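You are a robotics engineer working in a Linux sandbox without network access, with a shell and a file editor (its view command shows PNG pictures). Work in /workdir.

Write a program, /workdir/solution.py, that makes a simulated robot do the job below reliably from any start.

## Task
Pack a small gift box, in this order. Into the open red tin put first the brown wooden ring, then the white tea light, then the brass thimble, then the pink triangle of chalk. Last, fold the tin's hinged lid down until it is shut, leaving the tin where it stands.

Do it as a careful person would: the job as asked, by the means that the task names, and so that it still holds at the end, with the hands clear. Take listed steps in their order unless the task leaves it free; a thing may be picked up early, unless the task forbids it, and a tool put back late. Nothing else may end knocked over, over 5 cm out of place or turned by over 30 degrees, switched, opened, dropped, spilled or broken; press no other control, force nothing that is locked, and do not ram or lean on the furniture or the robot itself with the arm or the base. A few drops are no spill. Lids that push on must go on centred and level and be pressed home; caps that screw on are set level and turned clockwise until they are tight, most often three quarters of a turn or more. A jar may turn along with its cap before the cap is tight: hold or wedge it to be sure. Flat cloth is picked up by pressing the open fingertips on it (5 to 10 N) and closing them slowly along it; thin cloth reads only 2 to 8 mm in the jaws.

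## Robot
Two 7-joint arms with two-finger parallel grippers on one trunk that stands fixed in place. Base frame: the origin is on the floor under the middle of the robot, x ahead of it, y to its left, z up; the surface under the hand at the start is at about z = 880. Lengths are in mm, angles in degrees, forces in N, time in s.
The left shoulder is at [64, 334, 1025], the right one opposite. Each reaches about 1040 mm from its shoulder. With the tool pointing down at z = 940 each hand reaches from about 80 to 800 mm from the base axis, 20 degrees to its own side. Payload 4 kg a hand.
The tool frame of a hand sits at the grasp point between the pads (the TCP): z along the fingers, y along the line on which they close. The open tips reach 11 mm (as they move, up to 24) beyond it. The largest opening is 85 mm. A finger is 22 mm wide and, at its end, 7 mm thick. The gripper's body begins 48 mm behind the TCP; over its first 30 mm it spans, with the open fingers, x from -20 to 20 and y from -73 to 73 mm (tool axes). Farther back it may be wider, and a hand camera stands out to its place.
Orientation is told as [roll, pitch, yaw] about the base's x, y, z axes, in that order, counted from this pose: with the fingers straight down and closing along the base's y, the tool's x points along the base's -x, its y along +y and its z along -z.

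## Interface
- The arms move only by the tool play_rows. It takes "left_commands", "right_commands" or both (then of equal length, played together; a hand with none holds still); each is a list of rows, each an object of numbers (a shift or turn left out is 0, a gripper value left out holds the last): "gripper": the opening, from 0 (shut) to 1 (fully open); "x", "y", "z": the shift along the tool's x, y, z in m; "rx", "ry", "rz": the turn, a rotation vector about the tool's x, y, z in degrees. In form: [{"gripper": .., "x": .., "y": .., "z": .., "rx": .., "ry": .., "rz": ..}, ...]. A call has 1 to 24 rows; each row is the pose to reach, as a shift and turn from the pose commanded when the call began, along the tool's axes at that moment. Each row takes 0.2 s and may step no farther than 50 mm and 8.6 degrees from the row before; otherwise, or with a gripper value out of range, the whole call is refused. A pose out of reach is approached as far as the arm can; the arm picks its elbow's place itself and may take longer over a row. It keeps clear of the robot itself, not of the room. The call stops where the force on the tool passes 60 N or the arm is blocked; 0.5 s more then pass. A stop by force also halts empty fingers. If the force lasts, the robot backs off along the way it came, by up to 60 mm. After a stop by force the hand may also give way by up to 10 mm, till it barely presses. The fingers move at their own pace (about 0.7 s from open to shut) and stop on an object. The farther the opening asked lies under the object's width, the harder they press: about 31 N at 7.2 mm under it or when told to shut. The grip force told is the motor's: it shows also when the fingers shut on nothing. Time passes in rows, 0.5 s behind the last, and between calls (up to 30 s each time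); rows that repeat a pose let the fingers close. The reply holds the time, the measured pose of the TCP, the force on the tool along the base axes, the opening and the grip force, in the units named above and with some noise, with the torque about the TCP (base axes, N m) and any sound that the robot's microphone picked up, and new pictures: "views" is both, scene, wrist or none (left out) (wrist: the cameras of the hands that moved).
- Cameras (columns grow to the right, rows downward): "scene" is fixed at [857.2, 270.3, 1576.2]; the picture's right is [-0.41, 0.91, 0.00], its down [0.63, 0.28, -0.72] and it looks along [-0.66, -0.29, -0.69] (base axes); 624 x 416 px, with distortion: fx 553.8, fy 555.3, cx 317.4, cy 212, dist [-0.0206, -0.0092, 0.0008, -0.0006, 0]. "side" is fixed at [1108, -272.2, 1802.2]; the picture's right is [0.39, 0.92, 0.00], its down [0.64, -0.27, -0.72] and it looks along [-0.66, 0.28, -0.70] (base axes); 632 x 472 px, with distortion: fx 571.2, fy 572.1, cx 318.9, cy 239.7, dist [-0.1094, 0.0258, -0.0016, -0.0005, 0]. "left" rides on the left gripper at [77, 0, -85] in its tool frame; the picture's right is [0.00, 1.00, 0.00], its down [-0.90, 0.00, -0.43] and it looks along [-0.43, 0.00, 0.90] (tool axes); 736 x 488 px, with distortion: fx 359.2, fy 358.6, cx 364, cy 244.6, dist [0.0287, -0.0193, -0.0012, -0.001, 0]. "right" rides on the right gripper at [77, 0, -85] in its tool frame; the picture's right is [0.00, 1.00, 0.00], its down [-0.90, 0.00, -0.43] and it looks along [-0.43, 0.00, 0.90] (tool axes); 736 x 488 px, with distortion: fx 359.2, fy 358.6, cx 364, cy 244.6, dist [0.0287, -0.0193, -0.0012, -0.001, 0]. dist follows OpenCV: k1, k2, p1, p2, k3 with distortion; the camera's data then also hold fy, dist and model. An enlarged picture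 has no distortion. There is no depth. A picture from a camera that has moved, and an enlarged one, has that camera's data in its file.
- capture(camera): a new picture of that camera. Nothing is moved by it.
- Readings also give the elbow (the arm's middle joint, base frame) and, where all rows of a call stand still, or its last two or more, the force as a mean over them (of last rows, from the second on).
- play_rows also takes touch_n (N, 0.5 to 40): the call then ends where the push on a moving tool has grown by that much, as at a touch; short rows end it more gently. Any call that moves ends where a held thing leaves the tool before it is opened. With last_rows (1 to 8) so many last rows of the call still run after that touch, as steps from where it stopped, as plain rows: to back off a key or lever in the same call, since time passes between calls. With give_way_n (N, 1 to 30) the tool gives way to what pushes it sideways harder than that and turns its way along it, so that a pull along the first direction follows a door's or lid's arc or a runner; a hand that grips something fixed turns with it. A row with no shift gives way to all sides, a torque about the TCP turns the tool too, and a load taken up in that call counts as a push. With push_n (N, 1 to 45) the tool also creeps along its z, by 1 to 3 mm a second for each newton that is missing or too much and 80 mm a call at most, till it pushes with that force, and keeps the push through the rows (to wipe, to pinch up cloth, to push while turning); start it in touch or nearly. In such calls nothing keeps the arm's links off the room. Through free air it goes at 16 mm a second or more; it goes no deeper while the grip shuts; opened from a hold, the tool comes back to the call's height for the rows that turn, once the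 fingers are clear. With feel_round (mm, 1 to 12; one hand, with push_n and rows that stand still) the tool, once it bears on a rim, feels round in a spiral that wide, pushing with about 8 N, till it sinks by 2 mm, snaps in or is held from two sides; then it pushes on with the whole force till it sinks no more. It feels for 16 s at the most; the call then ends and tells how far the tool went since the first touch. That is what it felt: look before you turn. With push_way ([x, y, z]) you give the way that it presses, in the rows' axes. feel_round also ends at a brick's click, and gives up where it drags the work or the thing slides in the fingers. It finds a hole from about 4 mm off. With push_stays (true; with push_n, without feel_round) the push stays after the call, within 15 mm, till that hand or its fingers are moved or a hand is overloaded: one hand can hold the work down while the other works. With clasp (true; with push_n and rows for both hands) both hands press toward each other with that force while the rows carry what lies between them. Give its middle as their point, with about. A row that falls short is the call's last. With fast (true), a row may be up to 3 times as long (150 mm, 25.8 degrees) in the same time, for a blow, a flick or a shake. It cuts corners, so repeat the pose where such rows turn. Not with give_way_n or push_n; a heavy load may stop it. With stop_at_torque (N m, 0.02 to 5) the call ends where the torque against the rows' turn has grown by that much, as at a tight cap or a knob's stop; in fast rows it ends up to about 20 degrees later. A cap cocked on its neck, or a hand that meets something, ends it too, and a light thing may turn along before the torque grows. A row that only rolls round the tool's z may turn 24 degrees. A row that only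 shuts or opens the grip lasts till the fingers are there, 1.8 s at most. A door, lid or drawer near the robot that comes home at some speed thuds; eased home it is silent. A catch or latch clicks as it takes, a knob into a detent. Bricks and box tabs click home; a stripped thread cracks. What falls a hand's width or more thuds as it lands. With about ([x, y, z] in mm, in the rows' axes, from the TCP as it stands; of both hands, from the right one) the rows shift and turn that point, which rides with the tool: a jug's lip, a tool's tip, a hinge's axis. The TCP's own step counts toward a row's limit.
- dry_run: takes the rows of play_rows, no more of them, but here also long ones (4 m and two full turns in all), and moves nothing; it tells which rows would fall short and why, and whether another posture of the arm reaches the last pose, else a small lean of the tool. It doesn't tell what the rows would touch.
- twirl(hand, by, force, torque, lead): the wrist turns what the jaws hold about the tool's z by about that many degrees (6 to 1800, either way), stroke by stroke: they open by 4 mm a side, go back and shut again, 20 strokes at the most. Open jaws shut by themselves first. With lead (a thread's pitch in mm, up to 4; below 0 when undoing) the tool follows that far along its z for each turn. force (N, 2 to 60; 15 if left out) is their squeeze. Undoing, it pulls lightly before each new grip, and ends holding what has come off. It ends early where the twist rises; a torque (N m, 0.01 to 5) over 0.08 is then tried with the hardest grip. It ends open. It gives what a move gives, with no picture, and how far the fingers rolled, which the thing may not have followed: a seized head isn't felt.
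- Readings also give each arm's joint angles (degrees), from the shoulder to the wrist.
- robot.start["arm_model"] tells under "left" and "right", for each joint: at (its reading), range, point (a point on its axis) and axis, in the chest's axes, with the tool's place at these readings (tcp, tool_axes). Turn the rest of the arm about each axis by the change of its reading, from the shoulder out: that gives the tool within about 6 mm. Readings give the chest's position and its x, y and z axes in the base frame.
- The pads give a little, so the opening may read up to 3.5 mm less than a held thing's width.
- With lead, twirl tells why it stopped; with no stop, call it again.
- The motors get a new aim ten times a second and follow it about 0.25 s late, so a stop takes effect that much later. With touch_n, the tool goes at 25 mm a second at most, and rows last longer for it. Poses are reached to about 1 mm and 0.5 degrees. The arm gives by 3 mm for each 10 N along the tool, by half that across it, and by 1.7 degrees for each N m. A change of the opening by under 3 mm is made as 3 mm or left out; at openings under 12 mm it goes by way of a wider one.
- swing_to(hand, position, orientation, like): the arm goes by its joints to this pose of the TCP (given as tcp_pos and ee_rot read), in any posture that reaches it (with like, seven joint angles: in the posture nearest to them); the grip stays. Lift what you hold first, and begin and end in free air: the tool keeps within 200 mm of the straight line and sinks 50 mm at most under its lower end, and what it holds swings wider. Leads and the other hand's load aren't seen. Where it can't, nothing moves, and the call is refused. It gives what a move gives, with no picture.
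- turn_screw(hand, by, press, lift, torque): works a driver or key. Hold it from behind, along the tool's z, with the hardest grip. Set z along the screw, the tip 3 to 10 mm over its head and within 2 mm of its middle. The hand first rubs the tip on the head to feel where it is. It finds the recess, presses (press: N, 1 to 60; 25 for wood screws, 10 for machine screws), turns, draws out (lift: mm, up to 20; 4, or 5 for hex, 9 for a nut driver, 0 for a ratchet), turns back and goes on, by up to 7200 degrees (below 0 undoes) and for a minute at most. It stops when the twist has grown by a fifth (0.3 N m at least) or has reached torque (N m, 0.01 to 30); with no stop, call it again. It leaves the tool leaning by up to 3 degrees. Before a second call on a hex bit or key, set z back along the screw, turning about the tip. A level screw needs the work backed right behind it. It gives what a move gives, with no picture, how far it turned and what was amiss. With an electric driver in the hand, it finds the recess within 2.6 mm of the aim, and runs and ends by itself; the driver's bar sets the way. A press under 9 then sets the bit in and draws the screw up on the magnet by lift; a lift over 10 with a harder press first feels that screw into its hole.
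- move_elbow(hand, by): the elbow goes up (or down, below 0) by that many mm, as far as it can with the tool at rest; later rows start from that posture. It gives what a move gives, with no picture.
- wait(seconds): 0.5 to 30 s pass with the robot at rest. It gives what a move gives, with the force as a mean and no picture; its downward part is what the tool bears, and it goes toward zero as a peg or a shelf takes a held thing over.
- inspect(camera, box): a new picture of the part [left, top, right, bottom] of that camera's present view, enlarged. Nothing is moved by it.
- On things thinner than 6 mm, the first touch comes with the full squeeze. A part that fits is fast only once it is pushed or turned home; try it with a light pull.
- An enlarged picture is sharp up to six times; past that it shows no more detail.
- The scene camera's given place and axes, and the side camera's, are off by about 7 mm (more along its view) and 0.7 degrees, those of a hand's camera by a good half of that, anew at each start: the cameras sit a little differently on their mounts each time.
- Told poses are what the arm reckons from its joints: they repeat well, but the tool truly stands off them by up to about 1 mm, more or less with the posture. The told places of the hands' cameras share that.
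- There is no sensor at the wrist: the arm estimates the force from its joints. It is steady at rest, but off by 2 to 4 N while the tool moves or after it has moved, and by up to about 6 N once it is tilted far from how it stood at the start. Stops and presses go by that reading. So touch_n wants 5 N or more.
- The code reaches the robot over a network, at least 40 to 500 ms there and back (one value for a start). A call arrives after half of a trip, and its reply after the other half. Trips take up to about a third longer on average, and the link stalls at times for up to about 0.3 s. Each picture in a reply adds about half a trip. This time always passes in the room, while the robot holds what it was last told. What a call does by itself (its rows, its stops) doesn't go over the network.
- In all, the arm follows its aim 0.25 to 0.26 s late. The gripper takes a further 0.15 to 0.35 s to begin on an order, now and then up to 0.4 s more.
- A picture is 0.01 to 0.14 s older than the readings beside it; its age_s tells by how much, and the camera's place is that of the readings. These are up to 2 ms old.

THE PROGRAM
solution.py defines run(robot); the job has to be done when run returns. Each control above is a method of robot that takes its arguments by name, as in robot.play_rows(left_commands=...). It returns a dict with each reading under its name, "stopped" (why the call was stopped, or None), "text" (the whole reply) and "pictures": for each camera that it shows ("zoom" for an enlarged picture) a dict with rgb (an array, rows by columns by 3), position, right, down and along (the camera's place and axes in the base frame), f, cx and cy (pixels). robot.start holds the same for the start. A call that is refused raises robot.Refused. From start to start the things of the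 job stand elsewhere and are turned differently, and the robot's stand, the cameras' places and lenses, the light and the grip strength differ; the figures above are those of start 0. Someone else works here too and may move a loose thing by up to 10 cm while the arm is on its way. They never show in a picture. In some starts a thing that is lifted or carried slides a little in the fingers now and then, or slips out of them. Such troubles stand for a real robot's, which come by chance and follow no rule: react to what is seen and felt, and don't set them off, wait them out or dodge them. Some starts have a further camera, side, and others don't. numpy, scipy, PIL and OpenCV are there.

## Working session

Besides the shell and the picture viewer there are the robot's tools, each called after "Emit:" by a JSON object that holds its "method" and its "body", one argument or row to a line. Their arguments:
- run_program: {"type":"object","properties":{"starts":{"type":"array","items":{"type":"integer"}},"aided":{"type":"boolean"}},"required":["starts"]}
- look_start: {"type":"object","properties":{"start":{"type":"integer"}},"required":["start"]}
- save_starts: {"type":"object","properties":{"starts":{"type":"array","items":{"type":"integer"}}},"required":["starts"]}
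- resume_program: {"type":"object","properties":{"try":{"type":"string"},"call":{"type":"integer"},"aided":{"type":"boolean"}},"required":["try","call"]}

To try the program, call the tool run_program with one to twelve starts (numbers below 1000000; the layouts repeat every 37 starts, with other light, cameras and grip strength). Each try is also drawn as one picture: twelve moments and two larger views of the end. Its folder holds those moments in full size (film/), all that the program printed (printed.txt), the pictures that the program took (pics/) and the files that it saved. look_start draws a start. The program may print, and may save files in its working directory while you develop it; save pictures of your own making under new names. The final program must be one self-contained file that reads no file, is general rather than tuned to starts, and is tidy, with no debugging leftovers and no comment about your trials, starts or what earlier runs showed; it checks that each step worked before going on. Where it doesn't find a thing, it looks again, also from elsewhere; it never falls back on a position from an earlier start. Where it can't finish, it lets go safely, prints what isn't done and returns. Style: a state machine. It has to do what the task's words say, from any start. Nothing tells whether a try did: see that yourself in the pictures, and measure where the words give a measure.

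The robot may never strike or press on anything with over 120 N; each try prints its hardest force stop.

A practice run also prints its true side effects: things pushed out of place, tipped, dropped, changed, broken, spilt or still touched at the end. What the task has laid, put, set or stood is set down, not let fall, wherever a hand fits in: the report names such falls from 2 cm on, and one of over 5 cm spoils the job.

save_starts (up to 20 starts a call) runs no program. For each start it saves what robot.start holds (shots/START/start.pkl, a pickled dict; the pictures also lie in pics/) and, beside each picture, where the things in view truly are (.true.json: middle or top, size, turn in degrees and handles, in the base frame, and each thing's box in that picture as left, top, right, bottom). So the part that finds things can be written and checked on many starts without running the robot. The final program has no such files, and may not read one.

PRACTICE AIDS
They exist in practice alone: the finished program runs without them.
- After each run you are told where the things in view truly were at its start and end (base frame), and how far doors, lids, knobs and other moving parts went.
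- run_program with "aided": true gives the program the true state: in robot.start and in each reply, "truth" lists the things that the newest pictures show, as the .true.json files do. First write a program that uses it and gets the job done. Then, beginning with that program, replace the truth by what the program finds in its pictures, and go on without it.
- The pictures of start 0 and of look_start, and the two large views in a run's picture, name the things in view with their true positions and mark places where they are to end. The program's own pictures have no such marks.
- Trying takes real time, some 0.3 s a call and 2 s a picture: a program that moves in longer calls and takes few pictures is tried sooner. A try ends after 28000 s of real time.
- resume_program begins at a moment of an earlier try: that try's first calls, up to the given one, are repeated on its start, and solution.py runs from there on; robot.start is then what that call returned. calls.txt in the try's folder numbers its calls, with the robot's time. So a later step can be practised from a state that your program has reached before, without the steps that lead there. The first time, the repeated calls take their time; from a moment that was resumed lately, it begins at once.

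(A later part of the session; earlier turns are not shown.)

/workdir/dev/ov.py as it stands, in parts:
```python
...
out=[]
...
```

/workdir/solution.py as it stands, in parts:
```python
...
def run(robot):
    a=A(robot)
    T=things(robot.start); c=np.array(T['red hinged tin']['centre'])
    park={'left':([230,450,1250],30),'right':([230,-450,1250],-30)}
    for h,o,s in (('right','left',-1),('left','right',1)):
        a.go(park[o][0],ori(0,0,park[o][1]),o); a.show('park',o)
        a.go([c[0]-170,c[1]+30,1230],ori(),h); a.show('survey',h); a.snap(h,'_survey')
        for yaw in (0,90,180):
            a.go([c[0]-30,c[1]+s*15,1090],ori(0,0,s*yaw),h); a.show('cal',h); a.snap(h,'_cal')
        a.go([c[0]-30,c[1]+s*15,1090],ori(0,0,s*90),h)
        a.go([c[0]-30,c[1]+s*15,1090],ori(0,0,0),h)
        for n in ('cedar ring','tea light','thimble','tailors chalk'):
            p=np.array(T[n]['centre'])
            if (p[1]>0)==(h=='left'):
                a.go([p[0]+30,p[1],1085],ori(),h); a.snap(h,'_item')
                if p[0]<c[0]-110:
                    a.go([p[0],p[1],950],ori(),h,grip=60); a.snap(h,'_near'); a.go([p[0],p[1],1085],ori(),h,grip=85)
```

View /workdir/dev/m1.png

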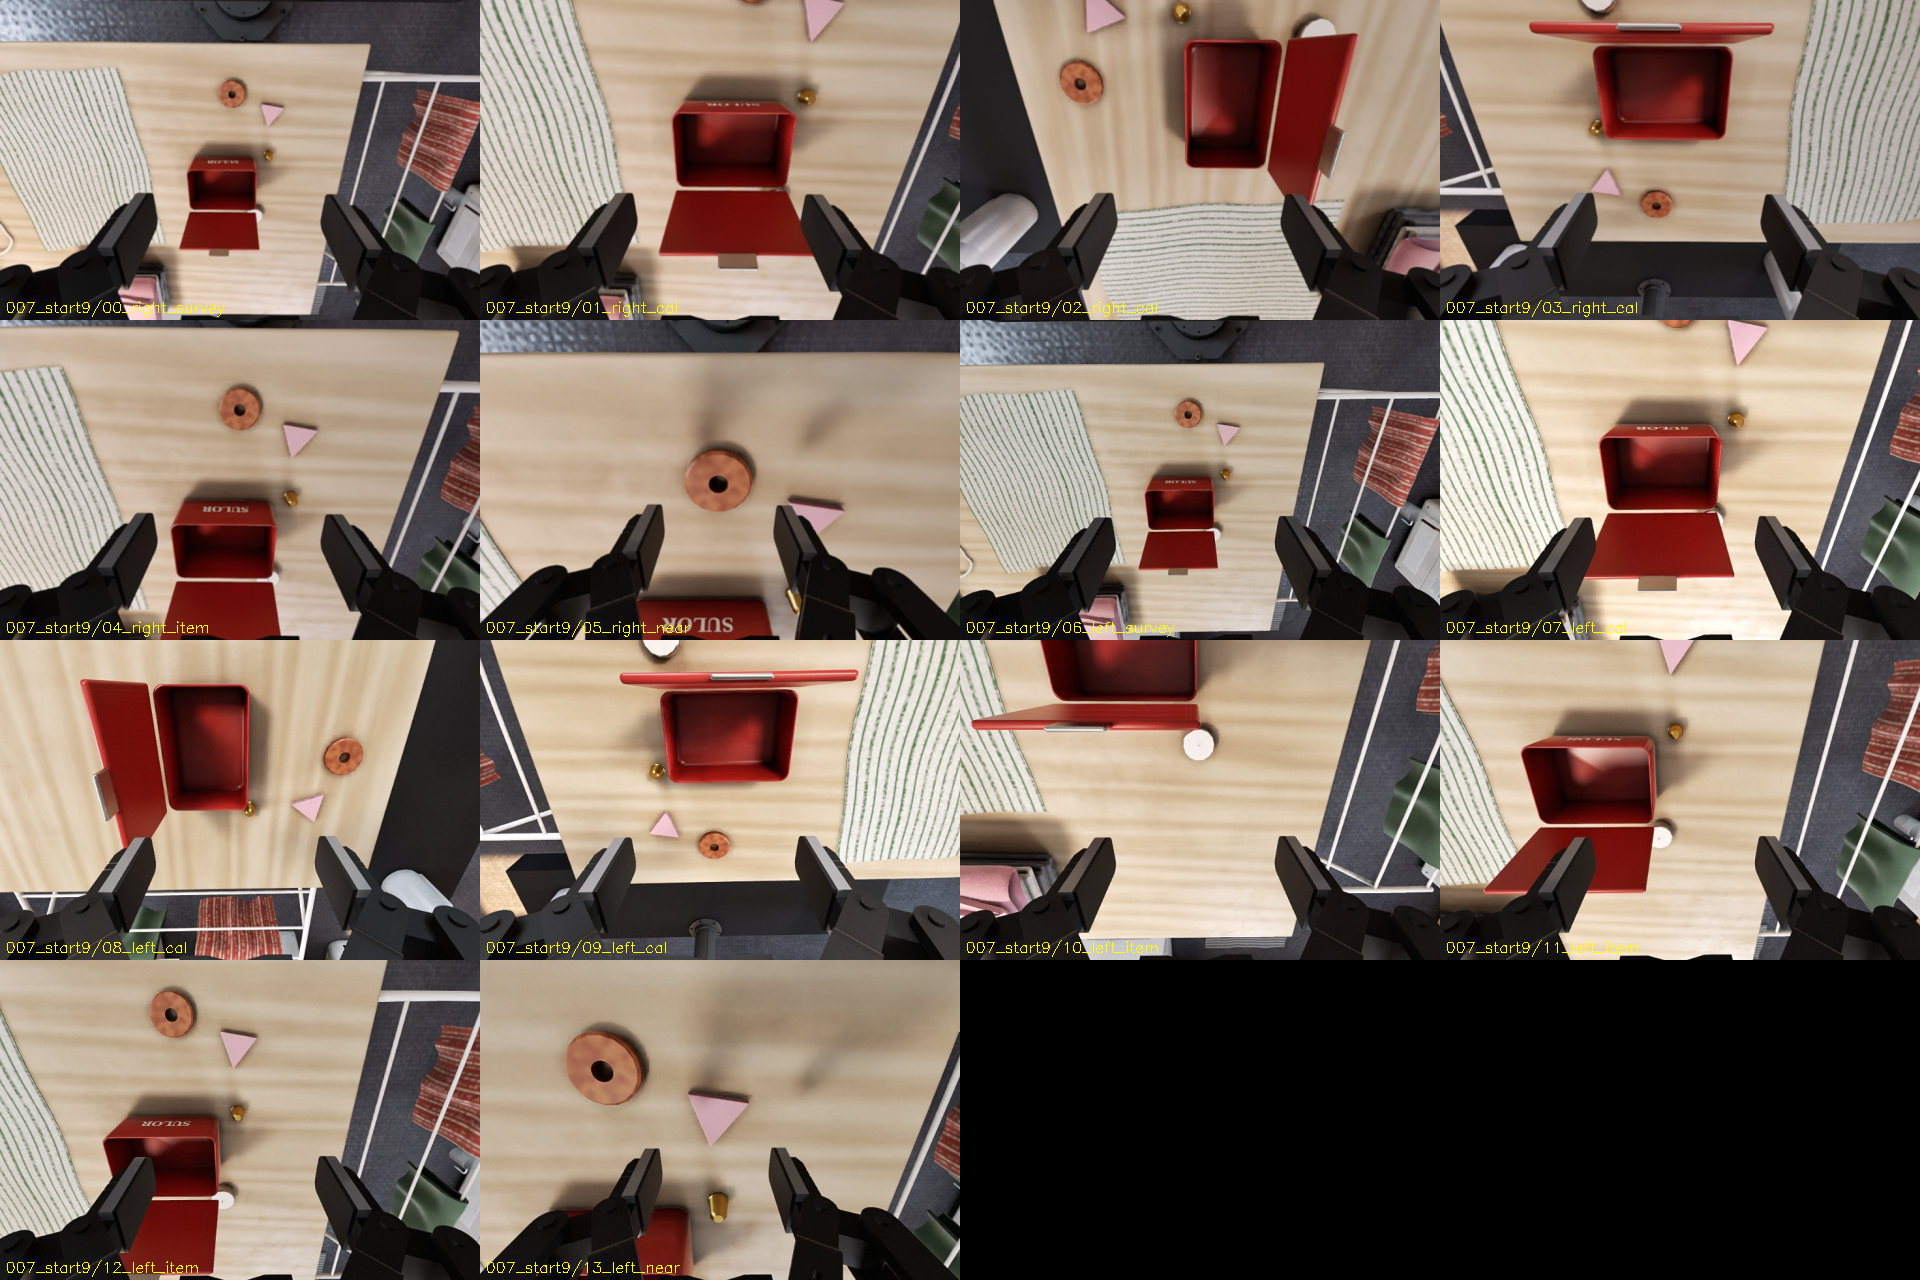

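```bash
cd /workdir; cat > dev/tinfit.py <<'E'
import pickle,glob,cv2,numpy as np,sys
from scipy.optimize import least_squares
from scipy.spatial.transform import Rotation as Rot
def red(rgb):
    f=cv2.GaussianBlur(rgb.astype(np.float32),(0,0),0.7); r,g,b=f[...,0],f[...,1],f[...,2]
    return ((r-np.maximum(g,b)>0.38*r+3)&(g-b<0.2*(r-b)+3)).astype(np.uint8)
def contour(pic):
    m=cv2.morphologyEx(red(pic['rgb']),cv2.MORPH_OPEN,np.ones((2,2),np.uint8),anchor=(0,0)) if 0 else red(pic['rgb'])
    cs,_=cv2.findContours(m,cv2.RETR_EXTERNAL,cv2.CHAIN_APPROX_NONE)
    p=np.vstack([c[:,0] for c in cs if cv2.contourArea(c)>800]).astype(float)
    p=p[~((p[:,1]>285)&(np.abs(p[:,0]-368)>90))]
    p=p[(p[:,0]>2)&(p[:,1]>2)&(p[:,0]<733)&(p[:,1]<470)]
    K=np.array([[pic['f'],0,pic['cx']],[0,pic['fy'],pic['cy']],[0,0,1]])
    return cv2.undistortPoints(p[:,None],K,np.array(pic['dist']))[:,0]*pic['f']
def cam(pic,m):
    A=np.array([pic['right'],pic['down'],pic['along']]).T
    return pic['position']+A@m[:3], A@Rot.from_rotvec(m[3:6],degrees=True).as_matrix()
def shapes(t,D):
    a,b,rc,r0,r1,n0,n1,hw=D
    th=np.radians(np.arange(0,91,15)); q=np.c_[a-rc+rc*np.cos(th),b-rc+rc*np.sin(th)]
    o=np.vstack([q*s for s in ([1,1],[1,-1],[-1,1],[-1,-1])])
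    body=np.vstack([np.c_[o,np.full(len(o),z)] for z in (880,940)])
    l=np.radians(t[3]); er=np.array([-np.cos(l),0,np.sin(l)]); en=np.array([np.sin(l),0,np.cos(l)])
    lid=np.array([[47,s*hw,940]+r*er+n*en for r in (r0,r1) for n in (n0,n1) for s in (1,-1)])
    R=Rot.from_euler('z',t[2],degrees=True).as_matrix()
    return [x@R.T+[t[0],t[1],0] for x in (body,lid)]
def sd(pts,poly):
    h=poly[cv2.convexHull(poly.astype(np.float32),returnPoints=False)[:,0]]
    e=np.roll(h,-1,0)-h; n=np.c_[e[:,1],-e[:,0]]; n/=np.linalg.norm(n,axis=1)[:,None]+1e-12
    return (pts@n.T-(h*n).sum(1)).max(1)
def res(pic,pts,m,t,D,swell):
    p,A=cam(pic,m); out=[]
    for s in shapes(t,D):
        q=(s-p)@A; out.append(sd(pts,q[:,:2]/q[:,2:]*pic['f']))
    return np.min(out,0)-swell
def load():
    G=[]
    for d in sorted(glob.glob('/workdir/runs/007_*')):
        for h in ('left','right'):
            S=[pickle.load(open(f,'rb')) for f in sorted(glob.glob(f'{d}/snap*{h}_cal.pkl')+glob.glob(f'{d}/snap*{h}_survey.pkl'))]
            c=[t for t in S[0]['truth'] if t['name']=='red hinged tin' and 'centre' in t][0]['centre']
            G.append((d,h,[(s['pic'],contour(s['pic'])[::2]) for s in S],c))
    return G
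def fit(V,c,D,freeD=False):
    def f(x):
        DD=x[11:] if freeD else D
        r=np.concatenate([res(p,q,x[:6],x[6:10],DD,x[10]) for p,q in V])
        return np.r_[r,x[:3]/3*.5,x[3:6]/.3*.5,(x[11]-45)*50 if freeD else 0]
    x=np.r_[np.zeros(6),c[0],c[1],0,92,0,D if freeD else []]
    for s in (4,0.6): x=least_squares(f,x,loss='cauchy',f_scale=s,x_scale=1,max_nfev=30).x
    r=f(x); return x,np.median(np.abs(r)),np.mean(np.abs(r)<1.5)
if __name__=='__main__':
    np.set_printoptions(precision=1,suppress=True,linewidth=200)
    G=load(); D=np.array([45,65,10,2,94,1,5,67.])
    X=[fit(V,c,D,True)[0][11:] for d,h,V,c in G]
    print(np.median(X,0),np.std(X,0)); D=np.median(X,0)
    M={}
    for d,h,V,c in G:
        x,e,k=fit(V,c,D); M[d,h]=x[:6]
        print(d[-7:],h[0],x[:6],'tin err',x[6:8]-c[:2],x[8:11],round(e,2),round(k,2))
    pickle.dump(M,open('/workdir/dev/mounts.pkl','wb'))
E
time python3 dev/tinfit.py
```

```text
[47.3 67.8 12.2  2.3 94.9  0.6  6.2 67.7] [1.3 1.6 0.7 1.8 1.6 1.  1.9 1.5]
_start1 l [-2.4  1.9 -1.1 -0.3 -0.3  0.1] tin err [1.1 0.6] [-0.  92.5 -2.4] 0.52 0.76
_start1 r [-6.1  4.1 -7.9 -0.2  0.4 -0.1] tin err [-0.1  0.3] [ 0.2 92.6 -2.5] 0.55 0.75
start12 l [  1.5   3.2 -19.9   0.3   0.5   0.3] tin err [ 1.1 -0.5] [-0.1 92.6 -2.5] 0.49 0.81
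start12 r [ 1.7  5.1 -3.4  0.3  0.7 -0.1] tin err [0.6 1. ] [ 0.3 92.7 -2.8] 0.54 0.74
start14 l [-3.6  3.6 -2.4 -0.2  0.2 -0.2] tin err [1.2 0.6] [ 0.1 92.6 -2.4] 0.58 0.68
start14 r [  0.2   1.  -11.5   0.2   0.2  -0. ] tin err [0.2 1. ] [ 0.3 92.7 -2.5] 0.5 0.78
start16 l [-4.7  3.4 -9.4 -0.  -0.4 -0.4] tin err [ 0.2 -0.1] [ 0.5 91.9 -2.9] 0.51 0.8
start16 r [ 2.3 -0.3  1.4  0.2  0.5 -0.1] tin err [0.5 0.1] [-0.  92.6 -2.6] 0.62 0.72
start20 l [ -0.3   4.6 -12.5   0.4  -0.2   0.2] tin err [ 0.  -0.2] [-0.  92.1 -2.6] 0.49 0.74
start20 r [-3.1  4.4 -0.9 -0.1 -0.1 -0.8] tin err [0.8 0.6] [ 0.2 92.6 -2.9] 0.5 0.78
start25 l [  3.   -1.7 -11.2   0.7   0.4   0.3] tin err [-0.2 -0.9] [-0.2 92.7 -2.4] 0.5 0.71
start25 r [  1.3   3.1 -10.2   0.1  -0.   -0.3] tin err [-0.9  0.7] [ 0.1 92.9 -2.8] 0.56 0.78
start28 l [ 0.8  4.2 -4.4  0.1  0.   0.7] tin err [-0.5  0.8] [-0.1 92.7 -2.6] 0.79 0.6
start28 r [-3.6  0.7 -6.8 -0.2  0.3 -0.9] tin err [-0.5  0.7] [ 0.3 92.7 -2.6] 0.5 0.79
_start3 l [ 3.3  6.6 -9.5  0.3 -0.1  0.3] tin err [-0.2 -1.6] [-0.1 92.6 -2.5] 0.46 0.76
_start3 r [ 1.9 -0.5 -7.6 -0.2  0.1 -0. ] tin err [1.8 0.3] [ 0.2 92.7 -2.5] 0.42 0.8
_start4 l [-0.4  2.3 -8.2  0.1  0.1  0.6] tin err [0.  1.5] [ 0.1 92.7 -2.4] 0.56 0.74
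_start4 r [-3.8 -3.3 -7.4  0.3  0.2  0.2] tin err [0.5 0.3] [ 0.3 92.9 -2.8] 0.47 0.82
_start6 l [ 1.1  4.6 -5.   0.   0.4  0.3] tin err [1.3 0.8] [ 0.1 92.5 -2.5] 0.55 0.73
_start6 r [-0.2  0.1 -2.  -0.   0.  -0.4] tin err [0.4 1.3] [ 0.4 92.8 -2.6] 0.51 0.81
_start8 l [  1.9  -0.3 -11.7   0.2   0.3  -0.1] tin err [ 0.3 -0.6] [-0.1 92.8 -2.6] 0.64 0.7
_start8 r [  3.    0.3 -10.9   0.1  -0.1   0.6] tin err [0.5 0.9] [ 0.2 92.8 -2.4] 0.51 0.75
_start9 l [  0.9   4.8 -11.5   0.2   0.4   0.5] tin err [0.3 0.2] [-0.2 92.4 -2.3] 0.47 0.83
_start9 r [-1.1  5.4 -6.9  0.1  0.1 -0.5] tin err [-0.4  0.5] [ 0.2 92.7 -2.6] 0.46 0.77
real	0m18.921s
user	0m36.612s
sys	0m0.282s
```

```bash
cd /workdir; cat > dev/t2.py <<'E'
from tinfit import *
np.set_printoptions(precision=1,suppress=True,linewidth=200)
G=load(); D=np.array([45,65,10,2,94,1,5,66.])
out=[]
for gi in (0,23):
    d,h,V,c=G[gi]; x,e,k=fit(V,c,D); print(x,e,k)
    for pic,pts in V[1:]:
        K=np.array([[pic['f'],0,pic['cx']],[0,pic['fy'],pic['cy']],[0,0,1]])
        im=cv2.resize(pic['rgb'][:,:,::-1],None,fx=2,fy=2,interpolation=cv2.INTER_CUBIC)
        p,A=cam(pic,x[:6])
        for s in shapes(x[6:10],D):
            uv=cv2.projectPoints((s-p)@A,np.zeros(3),np.zeros(3),K,np.array(pic['dist']))[0][:,0]
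            cv2.polylines(im,[cv2.convexHull(((uv*2+.5)*16).astype(np.int32))],True,(0,255,0),1,cv2.LINE_AA,4)
        uv=cv2.projectPoints(np.c_[pts/pic['f'],np.ones(len(pts))],np.zeros(3),np.zeros(3),K,np.array(pic['dist']))[0][:,0]
        for u in uv: im[int(u[1]*2+1),int(u[0]*2+1)]=(255,255,0)
        cx,cy=(np.median(uv,0)*2).astype(int); im=cv2.copyMakeBorder(im,400,400,400,400,0)
        out.append(im[cy+400-310:cy+400+310,cx+400-320:cx+400+320])
cv2.imwrite('/workdir/dev/m1.png',np.vstack([np.hstack(out[:3]),np.hstack(out[3:])]))
E
cd dev; python3 t2.py
```

```text
[ -2.7   0.5   4.3  -0.5  -0.3   0.3 450.4 -49.1  -0.3  91.6  -0.7] 0.7546501138688342 0.6607704402515723
[ -0.    5.4  -1.3   0.2  -0.1  -0.6 498.9 -49.7   0.2  92.1  -0.9] 0.7284441302804953 0.6981963927855711
```

View /workdir/dev/m1.png

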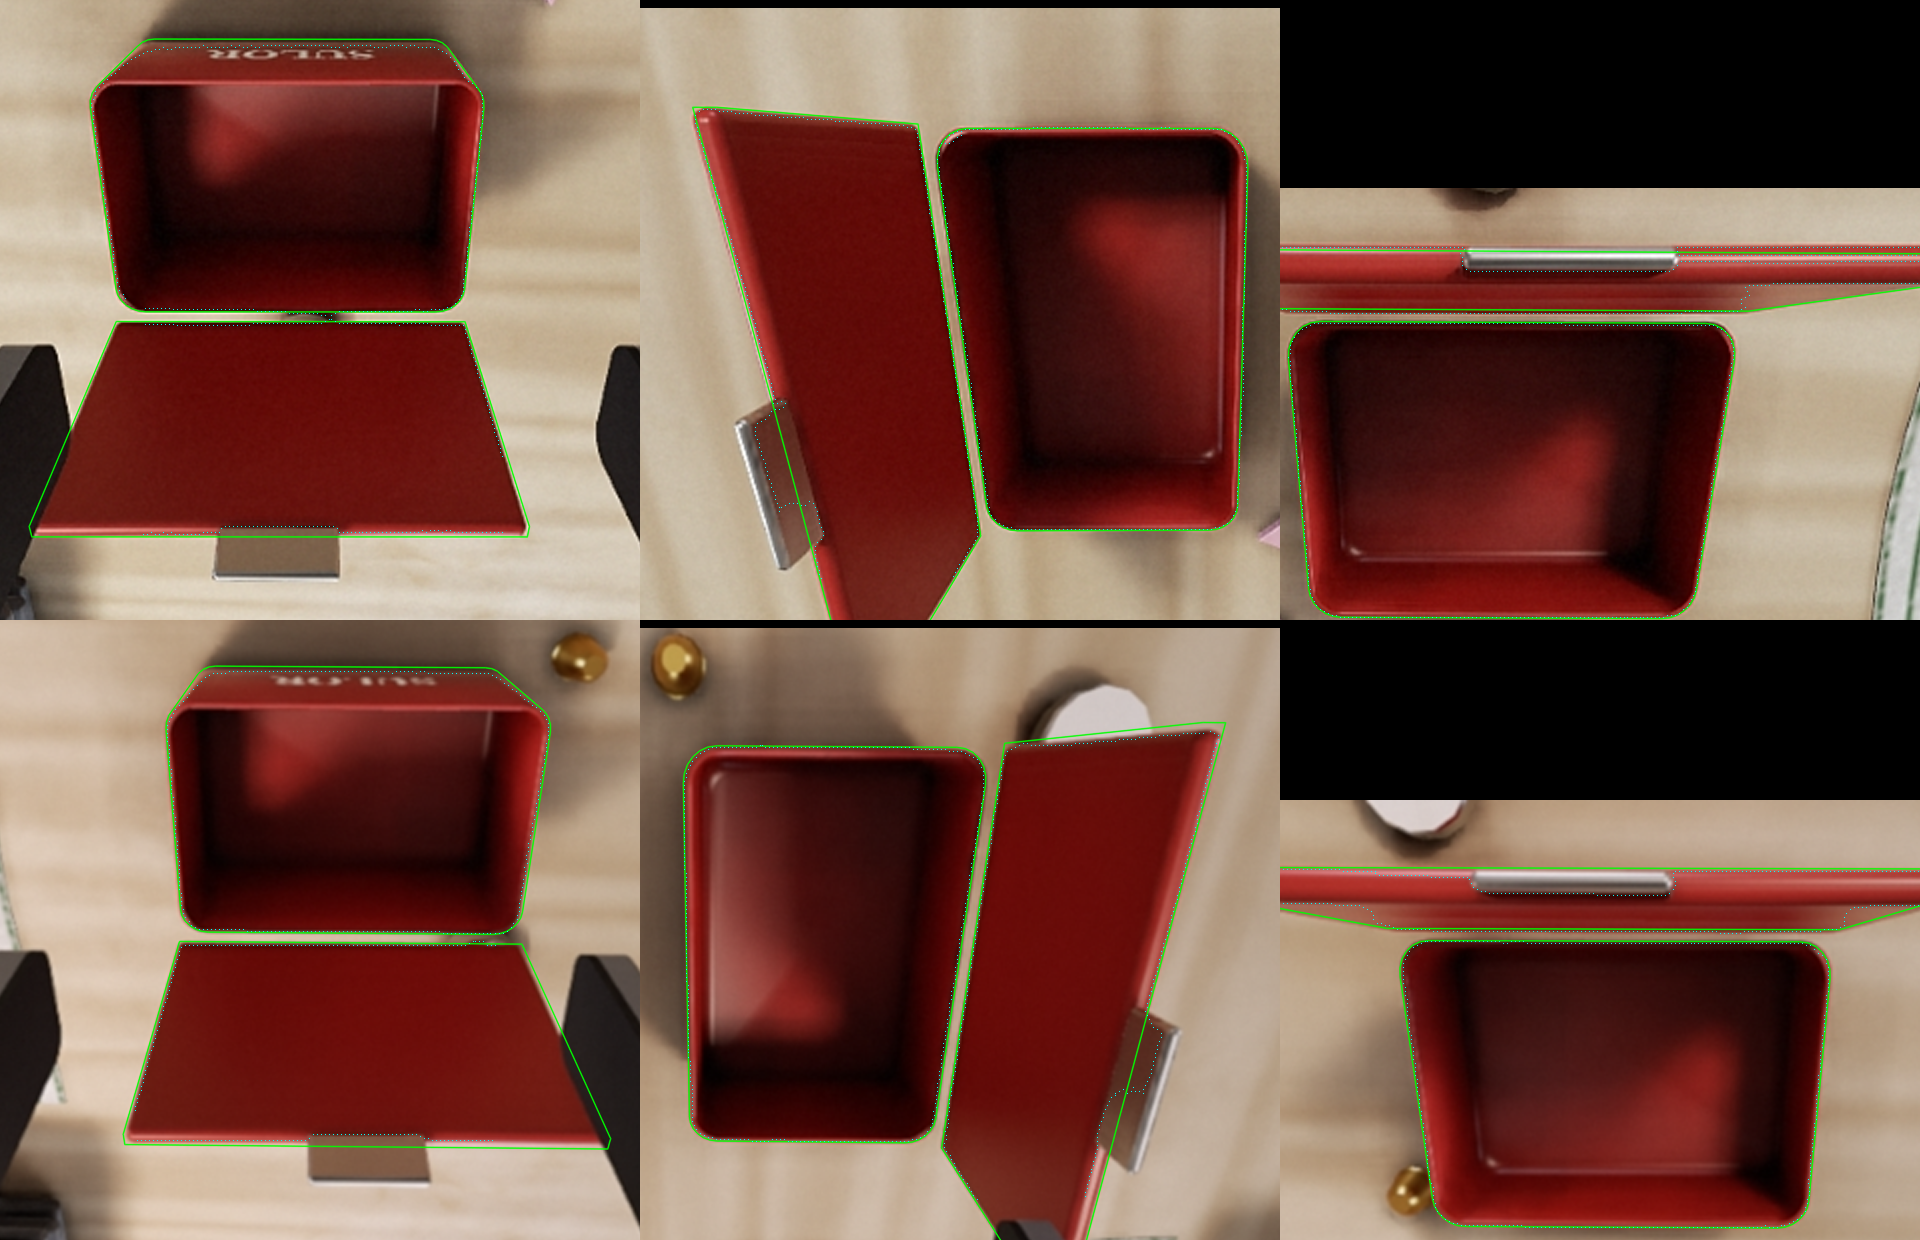

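```bash
cd /workdir/dev; python3 - <<'E'
s=open('tinfit.py').read()
s=s.replace("""    K=np.array([[pic['f'],0,pic['cx']],[0,pic['fy'],pic['cy']],[0,0,1]])
    return""","""    fill=np.zeros_like(m); cv2.drawContours(fill,cs,-1,1,-1)
    b=cv2.GaussianBlur(fill.astype(np.float32),(0,0),2.0); gy,gx=np.gradient(b); i=p.astype(int)
    n=-np.c_[gx[i[:,1],i[:,0]],gy[i[:,1],i[:,0]]]; n/=np.linalg.norm(n,axis=1)[:,None]+1e-9
    t=np.arange(-2.,4.1,.5); q=(p[:,None]+n[:,None]*t[:,None]).astype(np.float32)
    prof=cv2.remap(cv2.GaussianBlur(pic['rgb'].astype(np.float32),(0,0),0.7),q[...,0],q[...,1],cv2.INTER_LINEAR)
    w=np.linalg.norm(np.diff(prof,axis=1),axis=2); w=np.maximum(w-0.5*w.max(1,keepdims=True),0)+1e-9
    p=p+n*((w*(t[1:]-.25)).sum(1)/w.sum(1))[:,None]
    K=np.array([[pic['f'],0,pic['cx']],[0,pic['fy'],pic['cy']],[0,0,1]])
    return""")
s=s.replace("a,b,rc,r0,r1,n0,n1,hw=D","a,b,rc,r0,r1,n0,n1,hw,zb,f=D")
s=s.replace("for z in (880,940)","for z in (zb,939.5)")
s=s.replace("lid=np.array([[47,s*hw,940]+r*er+n*en for r in (r0,r1) for n in (n0,n1) for s in (1,-1)])",
"lid=np.array([[47,s*(hw-k[0]),940]+r*er+n*en for k in ((0,f,f),(f,0,f),(f,f,0)) for r in (r0+k[1],r1-k[1]) for n in (n0+k[2],n1-k[2]) for s in (1,-1)])")
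s=s.replace("(x[11]-45)*50 if freeD else 0]","(x[11]-45)*.5 if freeD else 0,(x[12]-65)*.5 if freeD else 0,x[10]*3]")
s=s.replace("D=np.array([45,65,10,2,94,1,5,67.])","D=np.array([45,65,10,2,94,1,5,67.,882,1])")
s=s.replace("x=np.r_[np.zeros(6),c[0],c[1],0,92,0,D if freeD else []]","x=np.r_[np.zeros(6),c[0],c[1],0,92,0,D if freeD else []]")
s=s.replace("r=np.concatenate([res(p,q,x[:6],x[6:10],DD,x[10]) for p,q in V])","if freeD: DD=np.r_[45,65,DD[2:]]\n        r=np.concatenate([res(p,q,x[:6],np.r_[x[6:9],92] if freeD else x[6:10],DD,x[10]) for p,q in V])")
s=s.replace("        print(d[-7:]","        E.append(np.r_[x[:6],x[6:8]-c[:2],x[8:11],e,k])\n        if 0: print(d[-7:]").replace("    M={}","    M={};E=[]")
s+="    np.set_printoptions(precision=2);print(np.mean(E,0));print(np.std(E,0));print(np.abs(E).max(0))\n"
open('tinfit.py','w').write(s)
E
python3 tinfit.py
```

```text
[ 45.   65.   10.1   1.7  93.1   0.4   4.9  66.1 882.    1.6] [0.  0.  0.3 1.4 1.8 2.3 2.1 1.  0.9 1.6]
[-0.1   0.85 -2.91 -0.1   0.14 -0.1   0.19  0.5   0.22 92.43 -0.01  0.4   0.75]
[2.74 2.59 4.53 0.26 0.27 0.38 0.64 0.59 0.2  0.31 0.14 0.07 0.05]
[ 5.94  5.96 15.12  0.6   0.72  0.82  1.56  1.81  0.69 92.87  0.29  0.63  0.82]
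```

```bash
cd /workdir/dev; cat > col.py <<'E'
from tinfit import *
import matplotlib; matplotlib.use('Agg'); import matplotlib.pyplot as plt
M=pickle.load(open('mounts.pkl','rb'))
H={'cedar ring':(890,22),'tea light':(895,16),'thimble':(891,7),'tailors chalk':(887,9)}
crops={k:[] for k in H}; px={k:[] for k in list(H)+['table']}
for f in sorted(glob.glob('/workdir/runs/007_*/snap*')):
    s=pickle.load(open(f,'rb')); pic=s['pic']; h='left' if 'left' in f.split('/')[-1] else 'right'
    if not ('item' in f or 'near' in f): continue
    p,A=cam(pic,M[f.rsplit('/',1)[0],h]); K=np.array([[pic['f'],0,pic['cx']],[0,pic['fy'],pic['cy']],[0,0,1]])
    for t in s['truth']:
        if t['name'] in H:
            z,r=H[t['name']]; c=t['centre']; g=np.arange(-40,40,.5)+.25
            X,Y=np.meshgrid(g,g,indexing='ij'); P=np.c_[c[0]+X.ravel(),c[1]+Y.ravel(),np.full(X.size,z)]
            uv=cv2.projectPoints((P-p)@A,np.zeros(3),np.zeros(3),K,np.array(pic['dist']))[0].reshape(160,160,2).astype(np.float32)
            u,v=uv[80,80]
            if abs(u-368)>60 or v>200 or v<30: continue
            im=cv2.remap(pic['rgb'],uv[...,0],uv[...,1],cv2.INTER_LINEAR); im2=im.copy()
            cv2.drawMarker(im2,(80,80),(0,0,255),0,6); cv2.putText(im2,str(int(t['yaw'])),(2,12),0,.4,(0,0,255))
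            crops[t['name']].append(im2)
rows=[]
for k in H:
    c=crops[k][:24]; c+= [c[0]*0]*(24-len(c)); rows+= [np.hstack(c[:12]),np.hstack(c[12:])]
cv2.imwrite('m1.png',np.vstack(rows)[:,:,::-1])
E
python3 col.py 2>&1 | tail -3 || true; sed -i '/matplotlib/d' col.py; python3 col.py
```

```text
    import matplotlib; matplotlib.use('Agg'); import matplotlib.pyplot as plt
    ^^^^^^^^^^^^^^^^^
ModuleNotFoundError: No module named 'matplotlib'
```

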